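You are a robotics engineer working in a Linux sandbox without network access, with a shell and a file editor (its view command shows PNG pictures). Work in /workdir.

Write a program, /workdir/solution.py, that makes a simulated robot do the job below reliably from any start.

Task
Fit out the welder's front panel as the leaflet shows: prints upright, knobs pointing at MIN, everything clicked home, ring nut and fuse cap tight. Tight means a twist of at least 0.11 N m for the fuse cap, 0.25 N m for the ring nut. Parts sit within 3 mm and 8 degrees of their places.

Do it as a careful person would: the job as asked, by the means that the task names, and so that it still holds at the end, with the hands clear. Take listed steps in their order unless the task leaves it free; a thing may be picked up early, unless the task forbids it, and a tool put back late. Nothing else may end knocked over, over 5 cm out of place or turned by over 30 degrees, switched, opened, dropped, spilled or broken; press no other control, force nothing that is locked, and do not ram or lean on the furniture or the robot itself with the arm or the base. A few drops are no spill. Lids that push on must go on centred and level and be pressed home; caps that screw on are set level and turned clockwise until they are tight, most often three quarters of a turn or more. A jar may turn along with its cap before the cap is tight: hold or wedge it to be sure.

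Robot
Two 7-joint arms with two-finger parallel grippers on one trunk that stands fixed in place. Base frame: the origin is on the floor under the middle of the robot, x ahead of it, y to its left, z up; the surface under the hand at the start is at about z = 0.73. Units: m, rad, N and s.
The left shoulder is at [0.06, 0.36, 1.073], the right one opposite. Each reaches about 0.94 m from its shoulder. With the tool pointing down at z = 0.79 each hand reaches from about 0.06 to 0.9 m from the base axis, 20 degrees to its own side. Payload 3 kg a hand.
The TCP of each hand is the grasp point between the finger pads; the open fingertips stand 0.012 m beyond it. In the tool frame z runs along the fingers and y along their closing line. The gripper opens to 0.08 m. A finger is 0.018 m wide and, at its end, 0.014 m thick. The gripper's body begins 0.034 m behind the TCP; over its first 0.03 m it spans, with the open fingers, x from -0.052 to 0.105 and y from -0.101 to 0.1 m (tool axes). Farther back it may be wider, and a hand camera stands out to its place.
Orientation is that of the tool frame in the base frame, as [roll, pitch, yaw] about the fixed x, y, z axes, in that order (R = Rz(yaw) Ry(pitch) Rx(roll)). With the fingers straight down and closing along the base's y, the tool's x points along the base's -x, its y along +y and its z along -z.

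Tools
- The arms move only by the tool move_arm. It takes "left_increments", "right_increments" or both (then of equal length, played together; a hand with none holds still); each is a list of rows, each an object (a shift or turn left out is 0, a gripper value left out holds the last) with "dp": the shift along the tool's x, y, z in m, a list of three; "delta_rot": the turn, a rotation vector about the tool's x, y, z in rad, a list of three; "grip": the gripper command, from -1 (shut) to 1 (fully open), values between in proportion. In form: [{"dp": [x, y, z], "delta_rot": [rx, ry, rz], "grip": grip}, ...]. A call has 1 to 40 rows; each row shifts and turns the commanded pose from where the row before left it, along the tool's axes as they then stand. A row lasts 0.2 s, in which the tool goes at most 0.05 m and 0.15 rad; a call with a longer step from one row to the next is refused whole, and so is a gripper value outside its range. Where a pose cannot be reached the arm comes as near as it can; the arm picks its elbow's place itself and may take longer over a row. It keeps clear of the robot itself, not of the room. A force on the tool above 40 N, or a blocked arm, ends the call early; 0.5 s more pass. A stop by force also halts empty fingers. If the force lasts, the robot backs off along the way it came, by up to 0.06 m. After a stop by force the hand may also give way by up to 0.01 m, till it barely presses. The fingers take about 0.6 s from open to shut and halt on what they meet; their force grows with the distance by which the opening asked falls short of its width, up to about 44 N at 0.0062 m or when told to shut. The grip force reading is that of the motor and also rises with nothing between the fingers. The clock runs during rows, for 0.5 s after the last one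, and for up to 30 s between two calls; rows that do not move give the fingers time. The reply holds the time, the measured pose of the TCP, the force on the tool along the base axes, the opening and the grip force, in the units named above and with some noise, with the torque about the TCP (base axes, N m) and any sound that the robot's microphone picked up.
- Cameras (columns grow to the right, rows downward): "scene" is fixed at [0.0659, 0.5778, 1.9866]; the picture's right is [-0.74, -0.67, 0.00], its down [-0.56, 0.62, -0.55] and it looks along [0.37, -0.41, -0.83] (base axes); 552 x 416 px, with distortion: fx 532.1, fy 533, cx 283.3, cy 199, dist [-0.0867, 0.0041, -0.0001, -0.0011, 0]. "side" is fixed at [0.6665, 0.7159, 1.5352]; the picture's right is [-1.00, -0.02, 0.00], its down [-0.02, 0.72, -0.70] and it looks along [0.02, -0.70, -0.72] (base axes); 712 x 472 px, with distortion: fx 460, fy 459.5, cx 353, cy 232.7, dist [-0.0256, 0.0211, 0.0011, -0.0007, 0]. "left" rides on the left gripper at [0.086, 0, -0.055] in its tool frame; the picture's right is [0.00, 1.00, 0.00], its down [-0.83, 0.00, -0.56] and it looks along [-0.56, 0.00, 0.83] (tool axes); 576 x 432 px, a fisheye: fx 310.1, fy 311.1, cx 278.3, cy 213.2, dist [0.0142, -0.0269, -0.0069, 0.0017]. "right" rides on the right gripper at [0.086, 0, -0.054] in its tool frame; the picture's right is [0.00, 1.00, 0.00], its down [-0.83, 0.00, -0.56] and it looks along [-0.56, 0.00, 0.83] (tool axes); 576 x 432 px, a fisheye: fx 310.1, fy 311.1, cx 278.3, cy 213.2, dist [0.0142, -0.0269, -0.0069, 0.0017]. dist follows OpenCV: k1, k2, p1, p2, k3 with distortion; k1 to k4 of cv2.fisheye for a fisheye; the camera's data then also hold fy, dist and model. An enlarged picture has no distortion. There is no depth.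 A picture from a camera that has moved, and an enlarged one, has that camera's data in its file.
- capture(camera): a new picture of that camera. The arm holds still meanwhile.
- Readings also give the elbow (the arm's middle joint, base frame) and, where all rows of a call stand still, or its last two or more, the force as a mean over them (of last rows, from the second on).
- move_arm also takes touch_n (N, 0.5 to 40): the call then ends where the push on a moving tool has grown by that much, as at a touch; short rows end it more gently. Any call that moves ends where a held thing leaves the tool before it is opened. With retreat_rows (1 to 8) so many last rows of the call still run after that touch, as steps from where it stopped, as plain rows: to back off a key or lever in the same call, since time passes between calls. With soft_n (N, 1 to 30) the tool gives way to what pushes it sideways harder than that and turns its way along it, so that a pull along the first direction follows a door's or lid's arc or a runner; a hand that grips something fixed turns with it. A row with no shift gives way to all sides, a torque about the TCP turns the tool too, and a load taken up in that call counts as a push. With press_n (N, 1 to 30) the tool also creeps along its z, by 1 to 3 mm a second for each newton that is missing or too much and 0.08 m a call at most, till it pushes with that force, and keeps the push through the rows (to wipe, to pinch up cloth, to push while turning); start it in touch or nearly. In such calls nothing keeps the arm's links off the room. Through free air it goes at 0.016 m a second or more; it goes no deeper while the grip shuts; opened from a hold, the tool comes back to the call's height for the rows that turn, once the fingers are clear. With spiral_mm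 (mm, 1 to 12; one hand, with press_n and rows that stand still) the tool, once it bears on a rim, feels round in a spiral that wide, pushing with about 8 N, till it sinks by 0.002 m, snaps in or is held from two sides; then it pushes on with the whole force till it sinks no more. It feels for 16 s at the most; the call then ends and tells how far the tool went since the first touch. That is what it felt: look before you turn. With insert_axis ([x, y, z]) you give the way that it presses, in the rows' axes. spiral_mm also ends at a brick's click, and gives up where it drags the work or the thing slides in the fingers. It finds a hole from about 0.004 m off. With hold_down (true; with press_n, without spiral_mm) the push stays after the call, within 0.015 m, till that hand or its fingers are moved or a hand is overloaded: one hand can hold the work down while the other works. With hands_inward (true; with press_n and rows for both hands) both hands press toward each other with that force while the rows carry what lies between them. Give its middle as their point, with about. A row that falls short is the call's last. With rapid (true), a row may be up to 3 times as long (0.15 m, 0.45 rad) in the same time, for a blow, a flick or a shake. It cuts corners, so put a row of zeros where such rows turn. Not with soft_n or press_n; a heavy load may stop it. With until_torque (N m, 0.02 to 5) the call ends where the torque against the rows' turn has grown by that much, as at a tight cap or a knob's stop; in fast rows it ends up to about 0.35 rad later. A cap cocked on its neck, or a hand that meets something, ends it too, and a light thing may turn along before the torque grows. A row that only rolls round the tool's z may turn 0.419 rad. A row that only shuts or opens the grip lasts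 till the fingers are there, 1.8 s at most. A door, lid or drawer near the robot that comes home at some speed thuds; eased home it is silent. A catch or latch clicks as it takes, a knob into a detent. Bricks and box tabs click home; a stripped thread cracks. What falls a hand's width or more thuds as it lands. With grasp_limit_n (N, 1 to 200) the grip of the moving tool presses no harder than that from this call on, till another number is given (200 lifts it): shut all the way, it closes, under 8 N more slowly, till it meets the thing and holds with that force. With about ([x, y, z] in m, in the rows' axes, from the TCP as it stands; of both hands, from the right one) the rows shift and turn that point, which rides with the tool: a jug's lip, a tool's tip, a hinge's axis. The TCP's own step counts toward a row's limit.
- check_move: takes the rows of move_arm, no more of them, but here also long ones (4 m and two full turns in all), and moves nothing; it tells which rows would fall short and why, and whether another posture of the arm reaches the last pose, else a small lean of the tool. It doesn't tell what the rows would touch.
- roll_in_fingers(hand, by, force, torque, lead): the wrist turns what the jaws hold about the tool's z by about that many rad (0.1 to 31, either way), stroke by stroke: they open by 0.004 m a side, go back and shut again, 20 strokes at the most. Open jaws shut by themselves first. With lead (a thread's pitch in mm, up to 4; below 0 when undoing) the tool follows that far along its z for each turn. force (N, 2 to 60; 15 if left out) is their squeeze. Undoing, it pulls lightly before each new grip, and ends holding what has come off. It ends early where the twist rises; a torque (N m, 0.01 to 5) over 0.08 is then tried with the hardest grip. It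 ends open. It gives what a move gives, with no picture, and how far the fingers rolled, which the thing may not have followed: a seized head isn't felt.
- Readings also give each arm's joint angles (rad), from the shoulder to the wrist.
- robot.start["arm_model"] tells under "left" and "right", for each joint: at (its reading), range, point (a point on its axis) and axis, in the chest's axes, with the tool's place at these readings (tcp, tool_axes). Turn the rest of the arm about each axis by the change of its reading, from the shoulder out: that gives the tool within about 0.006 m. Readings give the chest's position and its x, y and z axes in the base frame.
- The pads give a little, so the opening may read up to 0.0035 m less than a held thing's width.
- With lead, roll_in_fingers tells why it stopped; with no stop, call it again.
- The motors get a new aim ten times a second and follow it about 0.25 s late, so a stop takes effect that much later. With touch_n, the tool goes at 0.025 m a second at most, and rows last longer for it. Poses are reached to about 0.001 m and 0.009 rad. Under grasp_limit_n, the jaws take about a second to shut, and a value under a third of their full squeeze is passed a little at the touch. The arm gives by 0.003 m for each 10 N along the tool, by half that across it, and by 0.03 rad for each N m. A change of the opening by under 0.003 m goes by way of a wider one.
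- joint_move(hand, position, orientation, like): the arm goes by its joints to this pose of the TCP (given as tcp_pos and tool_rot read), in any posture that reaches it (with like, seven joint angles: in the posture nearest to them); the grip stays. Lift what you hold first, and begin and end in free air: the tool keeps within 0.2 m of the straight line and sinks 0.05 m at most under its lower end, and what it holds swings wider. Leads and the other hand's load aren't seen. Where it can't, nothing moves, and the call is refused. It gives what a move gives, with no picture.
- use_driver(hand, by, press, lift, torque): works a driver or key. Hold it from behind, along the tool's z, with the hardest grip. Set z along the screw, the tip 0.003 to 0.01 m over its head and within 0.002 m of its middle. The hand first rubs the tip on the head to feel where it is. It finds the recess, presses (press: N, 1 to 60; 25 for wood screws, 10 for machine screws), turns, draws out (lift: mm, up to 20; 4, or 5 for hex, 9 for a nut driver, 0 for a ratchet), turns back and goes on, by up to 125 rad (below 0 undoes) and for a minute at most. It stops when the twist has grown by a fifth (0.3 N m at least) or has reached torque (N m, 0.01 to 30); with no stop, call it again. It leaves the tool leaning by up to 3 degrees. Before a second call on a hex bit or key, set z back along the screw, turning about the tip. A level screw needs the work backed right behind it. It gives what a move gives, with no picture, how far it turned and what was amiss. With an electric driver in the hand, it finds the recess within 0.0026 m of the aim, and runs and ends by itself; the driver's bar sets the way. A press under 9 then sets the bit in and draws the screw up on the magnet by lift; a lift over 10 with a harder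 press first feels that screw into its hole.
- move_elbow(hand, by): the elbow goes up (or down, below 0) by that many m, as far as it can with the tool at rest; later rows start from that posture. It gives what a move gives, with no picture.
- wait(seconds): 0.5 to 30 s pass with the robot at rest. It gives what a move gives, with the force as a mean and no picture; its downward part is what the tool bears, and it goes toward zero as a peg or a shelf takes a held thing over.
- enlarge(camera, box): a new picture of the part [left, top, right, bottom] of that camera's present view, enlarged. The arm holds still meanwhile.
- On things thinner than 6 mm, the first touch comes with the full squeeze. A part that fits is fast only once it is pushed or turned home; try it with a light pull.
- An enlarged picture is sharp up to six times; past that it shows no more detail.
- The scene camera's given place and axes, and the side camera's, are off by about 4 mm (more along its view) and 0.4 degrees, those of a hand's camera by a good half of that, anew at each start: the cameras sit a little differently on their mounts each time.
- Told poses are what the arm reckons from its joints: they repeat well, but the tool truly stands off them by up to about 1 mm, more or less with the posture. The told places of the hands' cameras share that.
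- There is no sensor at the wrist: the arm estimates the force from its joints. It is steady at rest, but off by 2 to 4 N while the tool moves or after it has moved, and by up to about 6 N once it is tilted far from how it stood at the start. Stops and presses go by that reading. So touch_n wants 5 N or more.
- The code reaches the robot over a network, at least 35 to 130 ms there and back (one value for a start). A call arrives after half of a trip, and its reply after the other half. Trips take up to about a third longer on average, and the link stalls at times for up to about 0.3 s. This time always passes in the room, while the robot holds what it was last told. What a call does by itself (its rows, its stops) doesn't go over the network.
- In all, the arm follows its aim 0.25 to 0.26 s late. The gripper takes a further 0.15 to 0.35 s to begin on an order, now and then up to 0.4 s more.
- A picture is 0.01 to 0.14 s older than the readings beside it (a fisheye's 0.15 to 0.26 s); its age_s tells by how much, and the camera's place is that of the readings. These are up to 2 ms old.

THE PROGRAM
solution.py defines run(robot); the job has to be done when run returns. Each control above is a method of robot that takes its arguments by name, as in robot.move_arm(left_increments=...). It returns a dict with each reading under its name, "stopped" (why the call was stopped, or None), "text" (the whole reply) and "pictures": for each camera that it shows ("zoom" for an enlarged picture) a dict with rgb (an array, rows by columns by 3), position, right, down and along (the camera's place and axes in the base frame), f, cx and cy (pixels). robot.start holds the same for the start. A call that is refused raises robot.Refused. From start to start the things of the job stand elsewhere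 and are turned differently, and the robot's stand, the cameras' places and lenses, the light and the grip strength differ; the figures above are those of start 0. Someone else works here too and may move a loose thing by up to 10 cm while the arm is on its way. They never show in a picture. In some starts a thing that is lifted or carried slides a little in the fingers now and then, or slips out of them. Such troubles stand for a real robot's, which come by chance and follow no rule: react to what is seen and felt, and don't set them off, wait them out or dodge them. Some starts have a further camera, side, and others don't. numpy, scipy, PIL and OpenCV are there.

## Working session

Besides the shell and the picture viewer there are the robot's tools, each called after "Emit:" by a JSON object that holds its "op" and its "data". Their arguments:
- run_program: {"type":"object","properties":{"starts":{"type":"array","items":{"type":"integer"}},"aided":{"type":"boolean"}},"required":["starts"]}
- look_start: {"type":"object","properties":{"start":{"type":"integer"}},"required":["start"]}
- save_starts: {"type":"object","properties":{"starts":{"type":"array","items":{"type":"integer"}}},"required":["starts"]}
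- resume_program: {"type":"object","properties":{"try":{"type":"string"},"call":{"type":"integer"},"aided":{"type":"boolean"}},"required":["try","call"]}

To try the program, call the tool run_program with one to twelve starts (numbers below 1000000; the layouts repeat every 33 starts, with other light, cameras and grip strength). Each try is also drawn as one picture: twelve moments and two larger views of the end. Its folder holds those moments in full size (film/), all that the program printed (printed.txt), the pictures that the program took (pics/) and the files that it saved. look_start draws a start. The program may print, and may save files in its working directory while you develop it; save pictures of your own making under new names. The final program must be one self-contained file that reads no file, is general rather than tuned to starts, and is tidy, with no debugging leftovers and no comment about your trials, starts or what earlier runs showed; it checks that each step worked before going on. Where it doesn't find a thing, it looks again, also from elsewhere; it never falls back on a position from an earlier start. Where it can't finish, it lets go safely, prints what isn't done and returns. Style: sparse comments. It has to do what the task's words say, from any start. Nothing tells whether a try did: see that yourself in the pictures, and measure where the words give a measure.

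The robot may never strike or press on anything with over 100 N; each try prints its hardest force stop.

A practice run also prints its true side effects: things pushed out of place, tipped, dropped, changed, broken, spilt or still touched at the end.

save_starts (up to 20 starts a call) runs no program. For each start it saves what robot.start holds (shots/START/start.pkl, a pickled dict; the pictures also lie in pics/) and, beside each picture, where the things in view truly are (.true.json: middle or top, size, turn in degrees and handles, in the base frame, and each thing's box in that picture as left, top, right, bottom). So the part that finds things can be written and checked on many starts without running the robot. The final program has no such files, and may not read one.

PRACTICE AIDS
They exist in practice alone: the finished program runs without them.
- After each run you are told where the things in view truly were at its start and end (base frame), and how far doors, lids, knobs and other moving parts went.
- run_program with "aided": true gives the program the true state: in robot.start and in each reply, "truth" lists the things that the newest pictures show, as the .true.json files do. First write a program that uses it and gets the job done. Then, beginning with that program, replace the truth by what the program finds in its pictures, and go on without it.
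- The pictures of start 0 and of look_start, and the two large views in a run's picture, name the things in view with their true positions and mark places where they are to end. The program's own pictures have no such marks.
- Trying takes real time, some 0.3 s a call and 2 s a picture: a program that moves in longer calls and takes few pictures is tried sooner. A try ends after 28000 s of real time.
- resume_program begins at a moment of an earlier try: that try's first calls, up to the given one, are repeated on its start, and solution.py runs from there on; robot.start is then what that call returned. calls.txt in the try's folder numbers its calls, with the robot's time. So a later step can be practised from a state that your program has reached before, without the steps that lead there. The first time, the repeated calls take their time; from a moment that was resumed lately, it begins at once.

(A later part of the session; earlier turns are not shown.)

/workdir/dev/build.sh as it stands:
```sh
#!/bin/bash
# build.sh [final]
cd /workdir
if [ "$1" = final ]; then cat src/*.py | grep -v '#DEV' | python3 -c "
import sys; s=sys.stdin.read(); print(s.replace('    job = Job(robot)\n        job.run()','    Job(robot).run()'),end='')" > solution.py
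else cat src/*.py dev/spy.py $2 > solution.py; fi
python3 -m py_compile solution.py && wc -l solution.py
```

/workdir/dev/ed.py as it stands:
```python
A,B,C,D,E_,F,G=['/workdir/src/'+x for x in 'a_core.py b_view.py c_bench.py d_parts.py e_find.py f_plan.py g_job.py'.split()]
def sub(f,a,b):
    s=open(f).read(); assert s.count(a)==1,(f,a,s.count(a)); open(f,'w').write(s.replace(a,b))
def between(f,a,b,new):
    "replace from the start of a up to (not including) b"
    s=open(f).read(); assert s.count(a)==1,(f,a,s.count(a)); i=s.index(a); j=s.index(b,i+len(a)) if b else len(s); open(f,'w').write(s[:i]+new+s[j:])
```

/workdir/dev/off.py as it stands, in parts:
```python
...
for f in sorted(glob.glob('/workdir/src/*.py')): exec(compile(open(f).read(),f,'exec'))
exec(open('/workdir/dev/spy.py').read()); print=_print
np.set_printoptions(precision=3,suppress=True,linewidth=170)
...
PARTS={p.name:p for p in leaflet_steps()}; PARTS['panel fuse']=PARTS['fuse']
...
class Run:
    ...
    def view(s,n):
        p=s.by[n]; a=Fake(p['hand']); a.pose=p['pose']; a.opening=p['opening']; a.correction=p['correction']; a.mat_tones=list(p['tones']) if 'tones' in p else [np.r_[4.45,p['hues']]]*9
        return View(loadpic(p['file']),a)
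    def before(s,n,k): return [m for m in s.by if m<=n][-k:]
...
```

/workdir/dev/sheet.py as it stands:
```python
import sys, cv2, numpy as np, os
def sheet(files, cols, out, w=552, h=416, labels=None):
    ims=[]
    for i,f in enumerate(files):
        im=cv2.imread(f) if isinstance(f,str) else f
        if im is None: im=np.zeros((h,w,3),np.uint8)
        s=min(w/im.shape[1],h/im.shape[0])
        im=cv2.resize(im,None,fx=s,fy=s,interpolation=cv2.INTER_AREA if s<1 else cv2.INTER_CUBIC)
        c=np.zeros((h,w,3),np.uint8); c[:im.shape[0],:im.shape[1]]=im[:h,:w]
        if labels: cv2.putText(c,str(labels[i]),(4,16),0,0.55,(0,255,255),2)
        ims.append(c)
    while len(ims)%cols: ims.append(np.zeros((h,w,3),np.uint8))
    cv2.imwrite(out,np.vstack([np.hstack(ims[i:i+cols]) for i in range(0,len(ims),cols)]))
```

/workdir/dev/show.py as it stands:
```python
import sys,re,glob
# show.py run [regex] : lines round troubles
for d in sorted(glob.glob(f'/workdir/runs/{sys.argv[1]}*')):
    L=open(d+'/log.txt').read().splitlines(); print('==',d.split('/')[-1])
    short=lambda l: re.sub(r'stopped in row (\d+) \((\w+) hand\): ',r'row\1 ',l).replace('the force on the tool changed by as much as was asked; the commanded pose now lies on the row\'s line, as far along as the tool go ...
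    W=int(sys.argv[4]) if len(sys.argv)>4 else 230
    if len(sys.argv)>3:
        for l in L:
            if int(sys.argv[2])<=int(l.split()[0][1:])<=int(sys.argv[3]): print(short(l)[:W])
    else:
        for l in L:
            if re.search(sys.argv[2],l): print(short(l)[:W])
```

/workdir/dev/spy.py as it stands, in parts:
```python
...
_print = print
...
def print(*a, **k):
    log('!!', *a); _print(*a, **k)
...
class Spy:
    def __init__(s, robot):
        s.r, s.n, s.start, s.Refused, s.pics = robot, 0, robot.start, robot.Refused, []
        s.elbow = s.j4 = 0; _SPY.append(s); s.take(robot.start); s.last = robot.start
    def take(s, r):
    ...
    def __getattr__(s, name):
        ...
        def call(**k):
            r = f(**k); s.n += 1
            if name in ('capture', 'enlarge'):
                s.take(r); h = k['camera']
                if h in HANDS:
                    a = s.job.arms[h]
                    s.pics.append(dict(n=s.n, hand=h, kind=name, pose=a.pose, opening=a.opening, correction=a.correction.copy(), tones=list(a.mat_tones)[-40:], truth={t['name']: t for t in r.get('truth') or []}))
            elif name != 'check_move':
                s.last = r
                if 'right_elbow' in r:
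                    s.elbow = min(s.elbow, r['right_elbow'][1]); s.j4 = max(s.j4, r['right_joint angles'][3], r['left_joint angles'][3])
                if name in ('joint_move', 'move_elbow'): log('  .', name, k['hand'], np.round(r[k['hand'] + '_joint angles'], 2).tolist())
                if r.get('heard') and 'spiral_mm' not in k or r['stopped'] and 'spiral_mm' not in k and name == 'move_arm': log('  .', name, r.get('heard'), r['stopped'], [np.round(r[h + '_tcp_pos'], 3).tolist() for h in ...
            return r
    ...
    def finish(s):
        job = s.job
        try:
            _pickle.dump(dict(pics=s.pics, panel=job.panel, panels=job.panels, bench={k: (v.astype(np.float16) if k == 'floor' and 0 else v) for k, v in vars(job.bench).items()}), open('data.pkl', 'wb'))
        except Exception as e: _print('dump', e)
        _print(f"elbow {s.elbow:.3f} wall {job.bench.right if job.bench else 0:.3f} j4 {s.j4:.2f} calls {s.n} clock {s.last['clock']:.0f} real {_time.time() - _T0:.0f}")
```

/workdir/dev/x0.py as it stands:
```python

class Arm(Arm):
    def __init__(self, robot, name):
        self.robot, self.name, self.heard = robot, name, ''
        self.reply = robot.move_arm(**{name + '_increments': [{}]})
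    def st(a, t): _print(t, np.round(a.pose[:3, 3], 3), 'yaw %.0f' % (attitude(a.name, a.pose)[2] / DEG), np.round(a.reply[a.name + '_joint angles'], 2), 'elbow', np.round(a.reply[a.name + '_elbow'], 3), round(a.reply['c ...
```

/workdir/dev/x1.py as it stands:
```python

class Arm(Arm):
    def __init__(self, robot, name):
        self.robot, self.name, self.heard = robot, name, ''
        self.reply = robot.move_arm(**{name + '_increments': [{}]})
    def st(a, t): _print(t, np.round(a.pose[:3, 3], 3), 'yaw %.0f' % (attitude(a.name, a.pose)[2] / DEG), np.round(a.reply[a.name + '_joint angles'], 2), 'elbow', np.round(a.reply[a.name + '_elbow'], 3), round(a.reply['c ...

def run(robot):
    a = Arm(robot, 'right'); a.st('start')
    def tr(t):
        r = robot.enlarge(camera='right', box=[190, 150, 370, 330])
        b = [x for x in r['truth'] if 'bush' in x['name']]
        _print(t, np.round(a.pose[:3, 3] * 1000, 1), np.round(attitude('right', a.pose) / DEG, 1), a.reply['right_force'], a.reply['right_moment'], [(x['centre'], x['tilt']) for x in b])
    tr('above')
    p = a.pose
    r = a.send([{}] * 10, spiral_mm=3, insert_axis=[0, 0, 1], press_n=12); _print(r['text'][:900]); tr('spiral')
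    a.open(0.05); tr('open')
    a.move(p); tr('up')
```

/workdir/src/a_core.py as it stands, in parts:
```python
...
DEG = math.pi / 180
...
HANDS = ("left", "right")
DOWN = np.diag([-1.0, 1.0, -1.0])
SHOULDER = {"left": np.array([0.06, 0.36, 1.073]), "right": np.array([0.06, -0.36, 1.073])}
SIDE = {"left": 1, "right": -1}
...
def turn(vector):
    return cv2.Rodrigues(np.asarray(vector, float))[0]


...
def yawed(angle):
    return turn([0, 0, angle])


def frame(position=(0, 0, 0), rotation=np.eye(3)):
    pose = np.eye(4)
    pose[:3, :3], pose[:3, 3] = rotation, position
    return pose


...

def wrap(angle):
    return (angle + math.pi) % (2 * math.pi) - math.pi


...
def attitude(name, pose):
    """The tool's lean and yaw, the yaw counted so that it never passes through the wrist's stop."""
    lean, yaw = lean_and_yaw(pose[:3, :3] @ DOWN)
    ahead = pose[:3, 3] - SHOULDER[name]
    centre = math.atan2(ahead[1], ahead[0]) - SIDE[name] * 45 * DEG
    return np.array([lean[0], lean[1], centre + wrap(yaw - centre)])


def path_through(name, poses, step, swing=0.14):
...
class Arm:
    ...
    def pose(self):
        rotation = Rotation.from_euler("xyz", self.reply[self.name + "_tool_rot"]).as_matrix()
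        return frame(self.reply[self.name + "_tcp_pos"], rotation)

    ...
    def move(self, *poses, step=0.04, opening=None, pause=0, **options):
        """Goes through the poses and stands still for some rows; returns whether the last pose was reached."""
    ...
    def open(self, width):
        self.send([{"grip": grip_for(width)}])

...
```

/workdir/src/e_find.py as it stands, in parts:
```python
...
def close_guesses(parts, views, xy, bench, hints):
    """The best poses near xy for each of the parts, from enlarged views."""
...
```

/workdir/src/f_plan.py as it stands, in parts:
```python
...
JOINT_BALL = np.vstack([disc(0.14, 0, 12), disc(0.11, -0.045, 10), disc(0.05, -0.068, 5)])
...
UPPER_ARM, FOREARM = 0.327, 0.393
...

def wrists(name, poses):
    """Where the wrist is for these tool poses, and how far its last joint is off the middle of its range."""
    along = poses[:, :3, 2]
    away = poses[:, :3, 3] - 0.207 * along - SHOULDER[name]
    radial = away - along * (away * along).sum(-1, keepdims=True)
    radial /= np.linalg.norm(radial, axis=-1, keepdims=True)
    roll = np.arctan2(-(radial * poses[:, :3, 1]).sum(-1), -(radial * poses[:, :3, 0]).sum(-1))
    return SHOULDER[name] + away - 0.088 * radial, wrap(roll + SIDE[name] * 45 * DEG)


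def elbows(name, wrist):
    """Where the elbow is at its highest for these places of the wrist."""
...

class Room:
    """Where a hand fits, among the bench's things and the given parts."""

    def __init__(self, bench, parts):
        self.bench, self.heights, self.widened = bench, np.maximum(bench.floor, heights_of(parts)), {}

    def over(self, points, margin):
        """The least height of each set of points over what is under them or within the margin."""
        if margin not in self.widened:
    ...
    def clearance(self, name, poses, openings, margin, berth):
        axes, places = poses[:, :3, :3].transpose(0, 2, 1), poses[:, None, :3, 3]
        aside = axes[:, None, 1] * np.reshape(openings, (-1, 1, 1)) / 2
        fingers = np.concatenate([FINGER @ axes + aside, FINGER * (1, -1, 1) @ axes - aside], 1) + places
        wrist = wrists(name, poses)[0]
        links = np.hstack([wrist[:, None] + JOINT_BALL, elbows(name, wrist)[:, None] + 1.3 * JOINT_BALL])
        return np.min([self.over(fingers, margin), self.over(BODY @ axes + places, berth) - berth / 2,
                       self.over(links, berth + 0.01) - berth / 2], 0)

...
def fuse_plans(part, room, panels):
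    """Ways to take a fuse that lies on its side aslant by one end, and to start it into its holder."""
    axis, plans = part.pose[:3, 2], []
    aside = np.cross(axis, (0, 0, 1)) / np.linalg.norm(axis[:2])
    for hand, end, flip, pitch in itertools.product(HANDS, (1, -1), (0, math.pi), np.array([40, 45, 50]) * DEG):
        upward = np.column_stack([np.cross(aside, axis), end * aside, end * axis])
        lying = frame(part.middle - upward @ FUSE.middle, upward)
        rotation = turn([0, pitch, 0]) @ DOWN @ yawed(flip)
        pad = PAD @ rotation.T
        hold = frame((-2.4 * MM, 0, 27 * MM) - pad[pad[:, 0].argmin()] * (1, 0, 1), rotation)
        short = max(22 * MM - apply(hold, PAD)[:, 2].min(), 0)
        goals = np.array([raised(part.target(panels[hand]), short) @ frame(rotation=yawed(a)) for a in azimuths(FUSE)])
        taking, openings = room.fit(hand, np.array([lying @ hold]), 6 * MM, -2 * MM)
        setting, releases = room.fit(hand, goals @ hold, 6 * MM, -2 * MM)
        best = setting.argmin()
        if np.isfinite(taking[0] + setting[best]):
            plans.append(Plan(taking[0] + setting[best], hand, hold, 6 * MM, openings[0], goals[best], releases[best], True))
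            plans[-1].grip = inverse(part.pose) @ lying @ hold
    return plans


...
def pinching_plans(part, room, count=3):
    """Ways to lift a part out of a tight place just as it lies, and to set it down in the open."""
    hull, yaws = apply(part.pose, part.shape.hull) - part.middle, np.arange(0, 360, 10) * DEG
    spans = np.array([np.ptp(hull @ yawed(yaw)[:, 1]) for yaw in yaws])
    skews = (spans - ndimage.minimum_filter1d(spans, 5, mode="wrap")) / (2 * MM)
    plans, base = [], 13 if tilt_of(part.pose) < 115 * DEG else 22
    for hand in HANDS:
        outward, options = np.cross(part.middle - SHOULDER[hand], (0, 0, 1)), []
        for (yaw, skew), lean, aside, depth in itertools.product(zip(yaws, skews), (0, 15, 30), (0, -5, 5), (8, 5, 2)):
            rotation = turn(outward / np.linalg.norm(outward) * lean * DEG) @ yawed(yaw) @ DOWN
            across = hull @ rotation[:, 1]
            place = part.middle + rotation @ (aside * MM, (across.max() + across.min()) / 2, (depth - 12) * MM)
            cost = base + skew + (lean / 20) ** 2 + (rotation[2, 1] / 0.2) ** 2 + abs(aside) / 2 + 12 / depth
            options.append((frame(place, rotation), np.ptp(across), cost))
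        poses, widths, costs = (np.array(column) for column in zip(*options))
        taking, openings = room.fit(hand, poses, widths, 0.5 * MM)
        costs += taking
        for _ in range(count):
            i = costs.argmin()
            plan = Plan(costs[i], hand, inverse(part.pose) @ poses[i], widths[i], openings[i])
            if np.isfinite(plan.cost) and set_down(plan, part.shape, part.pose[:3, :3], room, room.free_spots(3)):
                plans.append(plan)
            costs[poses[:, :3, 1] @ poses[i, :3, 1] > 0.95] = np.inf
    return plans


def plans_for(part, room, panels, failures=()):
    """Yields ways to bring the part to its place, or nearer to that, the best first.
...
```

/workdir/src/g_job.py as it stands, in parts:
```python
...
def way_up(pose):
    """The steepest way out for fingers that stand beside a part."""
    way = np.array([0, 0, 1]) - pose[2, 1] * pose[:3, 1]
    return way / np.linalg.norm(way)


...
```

```bash
cd /workdir; export OMP_NUM_THREADS=1; python3 dev/show.py 021_start79 440 470 150; cat > /tmp/t7.py <<'E'
exec(open('/workdir/dev/off.py').read())
R=Run('021_start79'); name='voltage knob'; n=450
ns=R.before(451,3); print(ns); views=[R.view(m) for m in ns]; T=R.by[ns[-1]]['truth']; part=PARTS[name]
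g=max(close_guesses([part],views,np.array(T[name]['centre'][:2])+.002,R.B,{}),key=lambda g:g.worth); part.pose=g.pose
room=Room(R.B,[]); plan=next(p for p in plans_for(part,room,R.panels) if p.hand=='right')
a,b=part.pose@plan.grip, plan.goal@plan.hold
for p in (a,b): print(p[:3,3],attitude('right',p)/DEG, wrists('right',p[None])[1]/DEG)
import pickle; print([ (np.round(p[:3,3],3).tolist(), np.round(attitude('right',p),3).tolist()) for p in [R.by[m]['pose'] for m in ns]+[a,b]])
E
python3 /tmp/t7.py
```

```text
== 021_start79
#440 put down [-0.101 -0.0798 0.168] None
#444   . joint_move left [-0.16, -0.45, 0.13, 2.19, 0.06, 1.39, -0.05]
#450 inspect voltage knob right 3 [voltage knob:94/90/w2144 e-0.4,0.6 T101/101, voltage knob:94/88/w2126 e-0.5,0.6 T101/101, speed knob:81/-26/w220 FA
#451 plan voltage knob right stage 7.1 pitch 60 at [1.4 -7.9 20.0] w 24 open 40 rel 40 goal [0.4468 -0.0032 0.7371] tilt 30
#453 last look 93/33/w179 e-0.4,0.6 T101/101 bare 0.03 there 0.97 alone [-0.5766 -0.2342 0]
#459 grip 22.9 of 23.6 [0.2, 1.6, -2.2]
#462   . move_arm None row5 touch [[0.448, -0.001, 0.76]]
#463 put down [-0.4 -0.0 1.5] None
#466   . move_arm None row6 the force on the tool passed its limit at 40 N (the readings are from after the stop) [[0.454, -0.065, 0.927]]
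#467   . joint_move right [-0.16, -0.44, 0.13, 2.19, 0.06, 1.4, -0.05]
[446, 448, 450]
[ 0.444 -0.003  0.747] [  5.879 -20.275  23.087] [-74.558]
[ 0.449 -0.     0.752] [ 27.5   -47.631 210.   ] [61.119]
[([0.395, -0.031, 0.849], [0.138, -0.236, 0.524]), ([0.482, -0.055, 0.848], [0.24, 0.14, 2.095]), ([0.431, 0.001, 0.866], [0.002, -0.428, 3.142]), ([0.444, -0.003, 0.747], [0.103, -0.354, 0.403]), ([0.449, -0.0, 0.752], [0.48, -0.831, 3.665])]
```

```bash
cd /workdir; cat dev/x0.py - > dev/x1.py <<'E'
Arm.st = lambda a, t: _print(t, np.round(a.pose[:3, 3], 2), np.round(attitude(a.name, a.pose) / DEG).astype(int), np.round(a.reply[a.name + '_joint angles'], 1), 'el', np.round(a.reply[a.name + '_elbow'], 2), 'pred', np.round(elbows(a.name, wrists(a.name, a.pose[None])[0])[0], 2), (a.reply['stopped'] or '')[20:60])
def P(p, t): return frame(p, turn([t[0], t[1], 0]) @ yawed(t[2]) @ DOWN)
def run(robot):
    l = Arm(robot, 'left'); l.move(frame((0.48, 0.36, 1.2), DOWN))
    a = Arm(robot, 'right'); rest = frame((0.48, -0.36, 1.2), DOWN); a.move(rest); a.st('park')
    S = [([0.395, -0.031, 0.849], [0.138, -0.236, 0.524]), ([0.482, -0.055, 0.848], [0.24, 0.14, 2.095]), ([0.431, 0.001, 0.866], [0.002, -0.428, 3.142]), ([0.444, -0.003, 0.865], [0.103, -0.354, 0.403]), ([0.444, -0.003, 0.79], [0.103, -0.354, 0.403]), ([0.444, -0.003, 0.865], [0.103, -0.354, 0.403]), ([0.449, -0.0, 0.865], [0.48, -0.831, 3.665]), ([0.449, -0.0, 0.80], [0.48, -0.831, 3.665]), ([0.449, -0.0, 0.865], [0.48, -0.831, 3.665])]
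    for s in S: a.move(P(*s)); a.st('s')
    a.reply = robot.move_elbow(hand='right', by=0.2); a.st('elbow')
    path = path_through('right', [a.pose, rest], 0.04)
    for p in path[3::3]: a.move(p); a.st('p')
E
dev/build.sh dev dev/x1.py
```

```text
2242 solution.py
```

Emit:
{"op": "resume_program", "data": {"try": "021_start79", "call": 1}}

```text
start 79: the program ran to its end; ended at 43 s after 25 calls; force stops 0; side effects: none; picture: runs/022_start79/film.png
truly, at the start (base frame, m): insulating bush middle [0.399, -0.277, 0.741], turned 26.0 degrees; torch connector middle [0.511, -0.125, 0.748], turned 109.0 degrees; panel fuse middle [0.634, -0.301, 0.75], turned -78.0 degrees; volt meter middle [0.459, 0.086, 0.742], turned -89.0 degrees; amp meter middle [0.678, 0.509, 0.742], turned -34.0 degrees; gas rocker middle [0.795, 0.059, 0.745], turned -168.0 degrees; power rocker middle [0.501, 0.517, 0.745], turned -103.0 degrees; voltage knob middle [0.616, 0.204, 0.744], turned 145.0 degrees; speed knob middle [0.56, 0.415, 0.763], turned -30.0 degrees; ready lens middle [0.648, -0.155, 0.745], turned -175.0 degrees; overheat lens middle [0.507, 0.139, 0.745], turned 39.0 degrees; minus terminal middle [0.791, 0.23, 0.745], turned -115.0 degrees; plus terminal middle [0.423, 0.155, 0.745], turned -123.0 degrees; ring nut middle [0.776, -0.302, 0.765], turned -78.0 degrees; fuse cap middle [0.656, -0.405, 0.765], turned -78.0 degrees; torch parts board middle [0.715, -0.315, 0.742], turned -78.0 degrees
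truly, at the end (base frame, m): insulating bush middle [0.399, -0.277, 0.741], turned 26.0 degrees; torch connector middle [0.511, -0.125, 0.748], turned 109.0 degrees; panel fuse middle [0.634, -0.301, 0.75], turned -78.0 degrees; volt meter middle [0.459, 0.086, 0.742], turned -89.0 degrees; amp meter middle [0.678, 0.509, 0.742], turned -34.0 degrees; gas rocker middle [0.795, 0.059, 0.745], turned -168.0 degrees; power rocker middle [0.501, 0.517, 0.745], turned -103.0 degrees; voltage knob middle [0.616, 0.204, 0.744], turned 145.0 degrees; speed knob middle [0.56, 0.415, 0.763], turned -30.0 degrees; ready lens middle [0.648, -0.155, 0.745], turned -175.0 degrees; overheat lens middle [0.507, 0.139, 0.745], turned 39.0 degrees; minus terminal middle [0.791, 0.23, 0.745], turned -115.0 degrees; plus terminal middle [0.423, 0.155, 0.745], turned -123.0 degrees; ring nut middle [0.776, -0.302, 0.765], turned -78.0 degrees; fuse cap middle [0.656, -0.405, 0.765], turned -78.0 degrees; torch parts board middle [0.715, -0.315, 0.742], turned -78.0 degrees
.6 -0.7  0.1  0.9] el [ 0.18 -0.28  1.37] pred [ 0.16 -0.26  1.37] 
s [ 0.48 -0.06  0.85] [ 13   8 120] [-0.5  0.6  1.   2.3 -0.5  0.6 -1.3] el [ 0.28 -0.4   1.31] pred [ 0.21 -0.27  1.35] 
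s [0.43 0.   0.87] [  0 -25 180] [-0.   0.3  0.8  2.4 -1.3  0.5 -1.3] el [ 0.22 -0.31  1.35] pred [ 0.16 -0.24  1.36] 
s [ 0.44 -0.    0.86] [  6 -20  23] [ 0.2  0.3  0.5  2.4 -1.1  0.3  1.3] el [ 0.21 -0.29  1.35] pred [ 0.17 -0.25  1.36] 
s [ 0.44 -0.    0.79] [  6 -20  23] [ 0.3  0.5  0.4  2.3 -1.5  0.3  1.6] el [ 0.27 -0.27  1.31] pred [ 0.21 -0.2   1.32] 
s [ 0.44 -0.    0.87] [  6 -20  23] [ 0.2  0.3  0.5  2.4 -1.1  0.3  1.3] el [ 0.21 -0.29  1.35] pred [ 0.17 -0.25  1.36] 
s [0.45 0.   0.86] [ 28 -47 210] [ 0.4  0.3  0.3  2.4 -2.7  0.5 -0.3] el [ 0.19 -0.27  1.36] pred [ 0.23 -0.22  1.31] 
s [0.45 0.   0.8 ] [ 28 -48 210] [ 0.5  0.4  0.3  2.4 -2.8  0.7 -0.3] el [ 0.24 -0.25  1.32] pred [ 0.27 -0.2   1.27] 
s [0.45 0.   0.86] [ 27 -47 210] [ 0.4  0.3  0.3  2.4 -2.7  0.5 -0.3] el [ 0.19 -0.27  1.36] pred [ 0.23 -0.22  1.31] 
elbow [ 0.45 -0.    0.86] [ 27 -47 210] [ 0.4  0.3  0.3  2.4 -2.7  0.5 -0.3] el [ 0.19 -0.27  1.36] pred [ 0.23 -0.22  1.31] 
p [ 0.45 -0.03  0.9 ] [ 24 -43 191] [ 0.3  0.2  0.3  2.4 -2.7  0.3 -0.1] el [ 0.17 -0.29  1.37] pred [ 0.2  -0.24  1.34] 
p [ 0.45 -0.07  0.93] [ 22 -39 172] [ 0.3  0.1  0.3  2.4 -2.7  0.1  0.2] el [ 0.15 -0.31  1.38] pred [ 0.16 -0.28  1.37] 
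p [ 0.46 -0.1   0.96] [ 20 -35 153] [ 0.2 -0.   0.3  2.4 -2.6 -0.1  0.5] el [ 0.13 -0.32  1.39] pred [ 0.12 -0.32  1.39] 
p [ 0.46 -0.13  0.99] [ 18 -30 134] [-0.8 -0.2  1.1  2.5 -2.  -0.3  0.1] el [ 0.1  -0.29  1.39] pred [ 0.07 -0.36  1.4 ] 
p [ 0.46 -0.16  1.02] [ 15 -26 114] [-1.  -0.3  1.2  2.3 -2.3 -0.6  0.7] el [ 0.09 -0.26  1.38] pred [ 0.03 -0.38  1.4 ] 
p [ 0.47 -0.19  1.04] [ 13 -23 100] [-0.3 -0.1  0.6  2.2 -2.9 -0.6  1.5] el [ 0.11 -0.33  1.39] pred [ 0.   -0.38  1.39] 
p [ 0.47 -0.19  1.04] [ 13 -23  99] [-0.3 -0.1  0.6  2.2 -2.8 -0.6  1.5] el [ 0.11 -0.33  1.4 ] pred [-0.   -0.38  1.39] 
p [ 0.46 -0.19  1.04] [ 13 -23  98] [-0.3 -0.1  0.6  2.2 -2.8 -0.6  1.5] el [ 0.11 -0.33  1.4 ] pred [-0.   -0.38  1.39] 
p [ 0.46 -0.19  1.04] [ 13 -23  97] [-0.3 -0.1  0.6  2.2 -2.8 -0.6  1.5] el [ 0.11 -0.33  1.4 ] pred [-0.   -0.38  1.39] 
p [ 0.46 -0.2   1.04] [ 13 -24  96] [-0.3 -0.1  0.6  2.2 -2.8 -0.6  1.5] el [ 0.1  -0.33  1.4 ] pred [-0.01 -0.38  1.39] 
p [ 0.46 -0.2   1.04] [ 13 -23  95] [-0.3 -0.1  0.6  2.2 -2.8 -0.6  1.5] el [ 0.1  -0.33  1.39] pred [-0.01 -0.38  1.39]
```

```bash
cd /workdir; export OMP_NUM_THREADS=1; cat > /tmp/e6.py <<'E'
exec(open('/workdir/dev/ed.py').read())
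between(F,'def wrists(name, poses):','class Room:','''class Posture:
    """The arm at some tool poses, with its elbow at the highest."""

    def __init__(self, name, poses):
        along, up = poses[:, :3, 2], np.array([0, 0, 1])
        flange = poses[:, :3, 3] - 0.207 * along - SHOULDER[name]
        forearm, rolls = flange, []
        for _ in range(4):
            radial = unit(forearm - along * (forearm * along).sum(-1, keepdims=True))
            rolls.append(np.arctan2(-(radial * poses[:, :3, 1]).sum(-1), -(radial * poses[:, :3, 0]).sum(-1)))
            wrist = flange - 0.088 * radial
            span, level = np.linalg.norm(wrist, axis=-1, keepdims=True), unit(wrist * (1, 1, 0))
            rise = np.arcsin(wrist[:, 2:] / span)
            slope = rise - corner_angle(FOREARM, span, UPPER_ARM) - 12 * DEG
            forearm = level * np.cos(slope) + up * np.sin(slope)
        rise += corner_angle(UPPER_ARM, span, FOREARM)
        self.wrist = SHOULDER[name] + wrist
        self.elbow = SHOULDER[name] + UPPER_ARM * (level * np.cos(rise) + up * np.sin(rise))
        self.spare = UPPER_ARM + FOREARM - 0.006 - span[:, 0]
        self.unfolded = np.linalg.norm(wrist[:, :2], axis=-1) - 0.215
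        self.bend = (along * (level * np.sin(slope) - up * np.cos(slope))).sum(-1)
        self.sideways = (along * np.cross(up, level)).sum(-1)
        self.yaw = wrap(rolls[0] + SIDE[name] * 45 * DEG)
        self.roll = self.yaw + wrap(rolls[-1] - rolls[0])


def corner_angle(a, b, opposite):
    return np.arccos(np.clip((a * a + b * b - opposite * opposite) / (2 * a * b), -1, 1))


def strain(name, poses):
    """How awkward each tool pose is for the arm.

    It is infinite out of reach, too near the shoulder, past the last joint's stop and where the wrist would flip."""
    arm = Posture(name, poses)
    margins = np.array([arm.spare / 0.02, arm.unfolded / 0.1, (arm.bend - 0.1) / 0.35])
    cost = (1, 3, 3) @ np.clip(1 - margins, 0, 1) ** 2 + (arm.roll / (140 * DEG)) ** 6 + arm.sideways ** 2
    possible = (margins > 0).all(0) & (np.abs(arm.roll) < 155 * DEG) & (np.abs(arm.yaw) < 165 * DEG)
    return np.where(possible, cost, np.inf)


''')
sub(F,'''        wrist = wrists(name, poses)[0]
        links = np.hstack([wrist[:, None] + JOINT_BALL, elbows(name, wrist)[:, None] + 1.3 * JOINT_BALL])
''','''        arm = Posture(name, poses)
        links = np.hstack([arm.wrist[:, None] + JOINT_BALL, arm.elbow[:, None] + 1.3 * JOINT_BALL])
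''')
sub(A,'def wrap(angle):','''def unit(vectors):
    return vectors / (np.linalg.norm(vectors, axis=-1, keepdims=True) + 1e-12)


def wrap(angle):''')
sub(G,'''    way = np.array([0, 0, 1]) - pose[2, 1] * pose[:3, 1]
    return way / np.linalg.norm(way)''','''    return unit(np.array([0, 0, 1]) - pose[2, 1] * pose[:3, 1])''')
sub(F,"outward, options = np.cross(part.middle - SHOULDER[hand], (0, 0, 1)), []","hinge, options = unit(np.cross(part.middle - SHOULDER[hand], (0, 0, 1))), []")
sub(F,"turn(outward / np.linalg.norm(outward) * lean * DEG)","turn(hinge * lean * DEG)")
sub(F,"(0, 15, 30), (0, -5, 5)","(0, 15, -15, 30), (0, -5, 5)")
sub(F,"aside = np.cross(axis, (0, 0, 1)) / np.linalg.norm(axis[:2])","aside = unit(np.cross(axis, (0, 0, 1)))")
S='/workdir/dev/spy.py'
sub(S,"s.elbow = min(s.elbow,","s.joints.append((s.n, r['left_joint angles'], r['right_joint angles'], r['right_elbow'], [r[h + k] for h in HANDS for k in ('_tcp_pos', '_tool_rot')])); s.elbow = min(s.elbow,")
sub(S,"s.elbow = s.j4 = 0;","s.elbow = s.j4 = 0; s.joints = [];")
sub(S,"dict(pics=s.pics,","dict(pics=s.pics, joints=s.joints,")
E
python3 /tmp/e6.py; cat > /tmp/t8.py <<'E'
exec(open('/workdir/dev/off.py').read())
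def P(p, t): return frame(p, turn([t[0], t[1], 0]) @ yawed(t[2]) @ DOWN)
S = [([0.5871,-0.2939,1.0546],[0,0,0]),([0.7,-0.102,0.813],[0,0,1.22]),([0.45,0,0.75],[0,0,0]),([0.395, -0.031, 0.849], [0.138, -0.236, 0.524]), ([0.482, -0.055, 0.848], [0.24, 0.14, 2.095]), ([0.431, 0.001, 0.866], [0.002, -0.428, 3.142]), ([0.444, -0.003, 0.79], [0.103, -0.354, 0.403]), ([0.449, -0.0, 0.80], [0.48, -0.831, 3.665]),([0.4,-0.36,0.75],[0,0,.7])]
p=np.array([P(*s) for s in S]); a=Posture('right',p)
print(np.column_stack([np.arcsin(a.bend),a.sideways,a.yaw,a.roll,a.elbow,strain('right',p)]))
E
python3 /tmp/t8.py; python3 /tmp/t5.py 2>&1 | grep -v '^#' | cut -c1-130; python3 /tmp/t7.py 2>&1 | head -3
```

```text
[[ 1.023  0.    -0.91  -0.91   0.132 -0.351  1.392  0.003]
 [ 0.756  0.     0.051  0.051  0.319 -0.256  1.244  0.   ]
 [ 0.33   0.    -1.531 -1.531  0.237 -0.197  1.294  0.448]
 [ 0.154 -0.019 -1.086 -2.22   0.188 -0.272  1.361  2.713]
 [ 0.484  0.274  0.806  1.183  0.206 -0.262  1.349  0.088]
 [ 0.17  -0.276  1.395  0.511  0.175 -0.256  1.361  2.008]
 [ 0.183 -0.135 -1.278 -3.231  0.244 -0.214  1.3      inf]
 [-0.592 -0.209  1.342 -0.647  0.207 -0.214  1.326    inf]
 [ 0.302  0.    -0.085 -3.227  0.296 -0.36   1.3      inf]]
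016_start79 voltage knob 82/80/w1442 e0.4,-1.1 T102/101
    left False 17.3 w32 o44 [0.617 0.203 0.752] [  0.   0. -90.] [0.453 0.008 0.745] T102 2.3s
    right False 18.2 w32 o44 [0.617 0.203 0.752] [ 0.  0. 90.] [0.453 0.008 0.745] T102 2.3s
016_start66 ready lens 60/75/w414 e-0.2,0.0,z1.2 T80/80
    right False 19.4 w31 o38 [ 0.575 -0.271  0.746] [  2.546 -14.782 190.   ] [0.435 0.    0.736] T80 1.7s
016_start84 gas rocker 89/82/w4144 e-0.0,1.0 T0/2
    left False 4.8 w32 o44 [0.727 0.109 0.769] [  0.      0.    -56.182] [ 0.382 -0.054  0.73 ] T0 4.3s
    right True 6.7 w25 o29 [0.727 0.109 0.769] [  5.566  -8.308 213.818] [ 0.776 -0.118  0.754] T0 4.3s
0[1]6_start70 voltage knob 88/33/w621 e1.5,-1.4 T101/101
    left False 17.0 w29 o41 [0.624 0.152 0.755] [ -1.414   0.933 -84.098] [ 0.445 -0.008  0.745] T99 0.9s
    right False 17.4 w29 o41 [0.624 0.152 0.755] [-1.414  0.933 95.902] [ 0.444 -0.006  0.745] T99 0.9s
0[1]6_start76 voltage knob 90/57/w1064 e-1.6,-0.3 T101/100
    left False 17.8 w24 o36 [0.572 0.06  0.746] [  1.647  -3.623 -74.916] [0.442 0.005 0.745] T99 1.0s
    right False 17.9 w24 o36 [0.572 0.059 0.75 ] [  1.647  -3.623 105.084] [0.442 0.005 0.745] T99 1.0s
0[1]6_start80 voltage knob 95/89/w2087 e-1.2,0.2,z1.2 T102/102
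    left False 8.5 w24 o40 [ 0.441 -0.014  0.75 ] [  25.796  -33.495 -150.334] [0.454 0.002 0.737] T30 0.2s
    right False 12.1 w24 o40 [ 0.442 -0.013  0.75 ] [10.785 -7.465 31.152] [0.453 0.003 0.737] T30 0.2s
0[1]6_start87 voltage knob 95/33/w865 e-0.9,0.9,z1.5 T153/153
    right False 19.5 w29 o40 [0.641 0.152 0.76 ] [ 3.267  0.372 87.508] [0.452 0.009 0.745] T99 1.4s
    left False 20.3 w29 o40 [0.641 0.15  0.756] [-6.724  0.802 87.553] [ 0.452 -0.008  0.747] T109 1.4s
0[1]6_start88 voltage knob 86/75/w1202 e0.3,0.5 T101/102
    left False 22.1 w30 o34 [0.692 0.1   0.748] [  0.   0. -90.] [0.444 0.006 0.745] T101 1.1s
    right False 22.4 w30 o34 [0.692 0.1   0.748] [ 0.  0. 90.] [0.444 0.006 0.745] T101 1.1s
[446, 448, 450]
Traceback (most recent call last):
  File "/tmp/t7.py", line 7, in <module>
```

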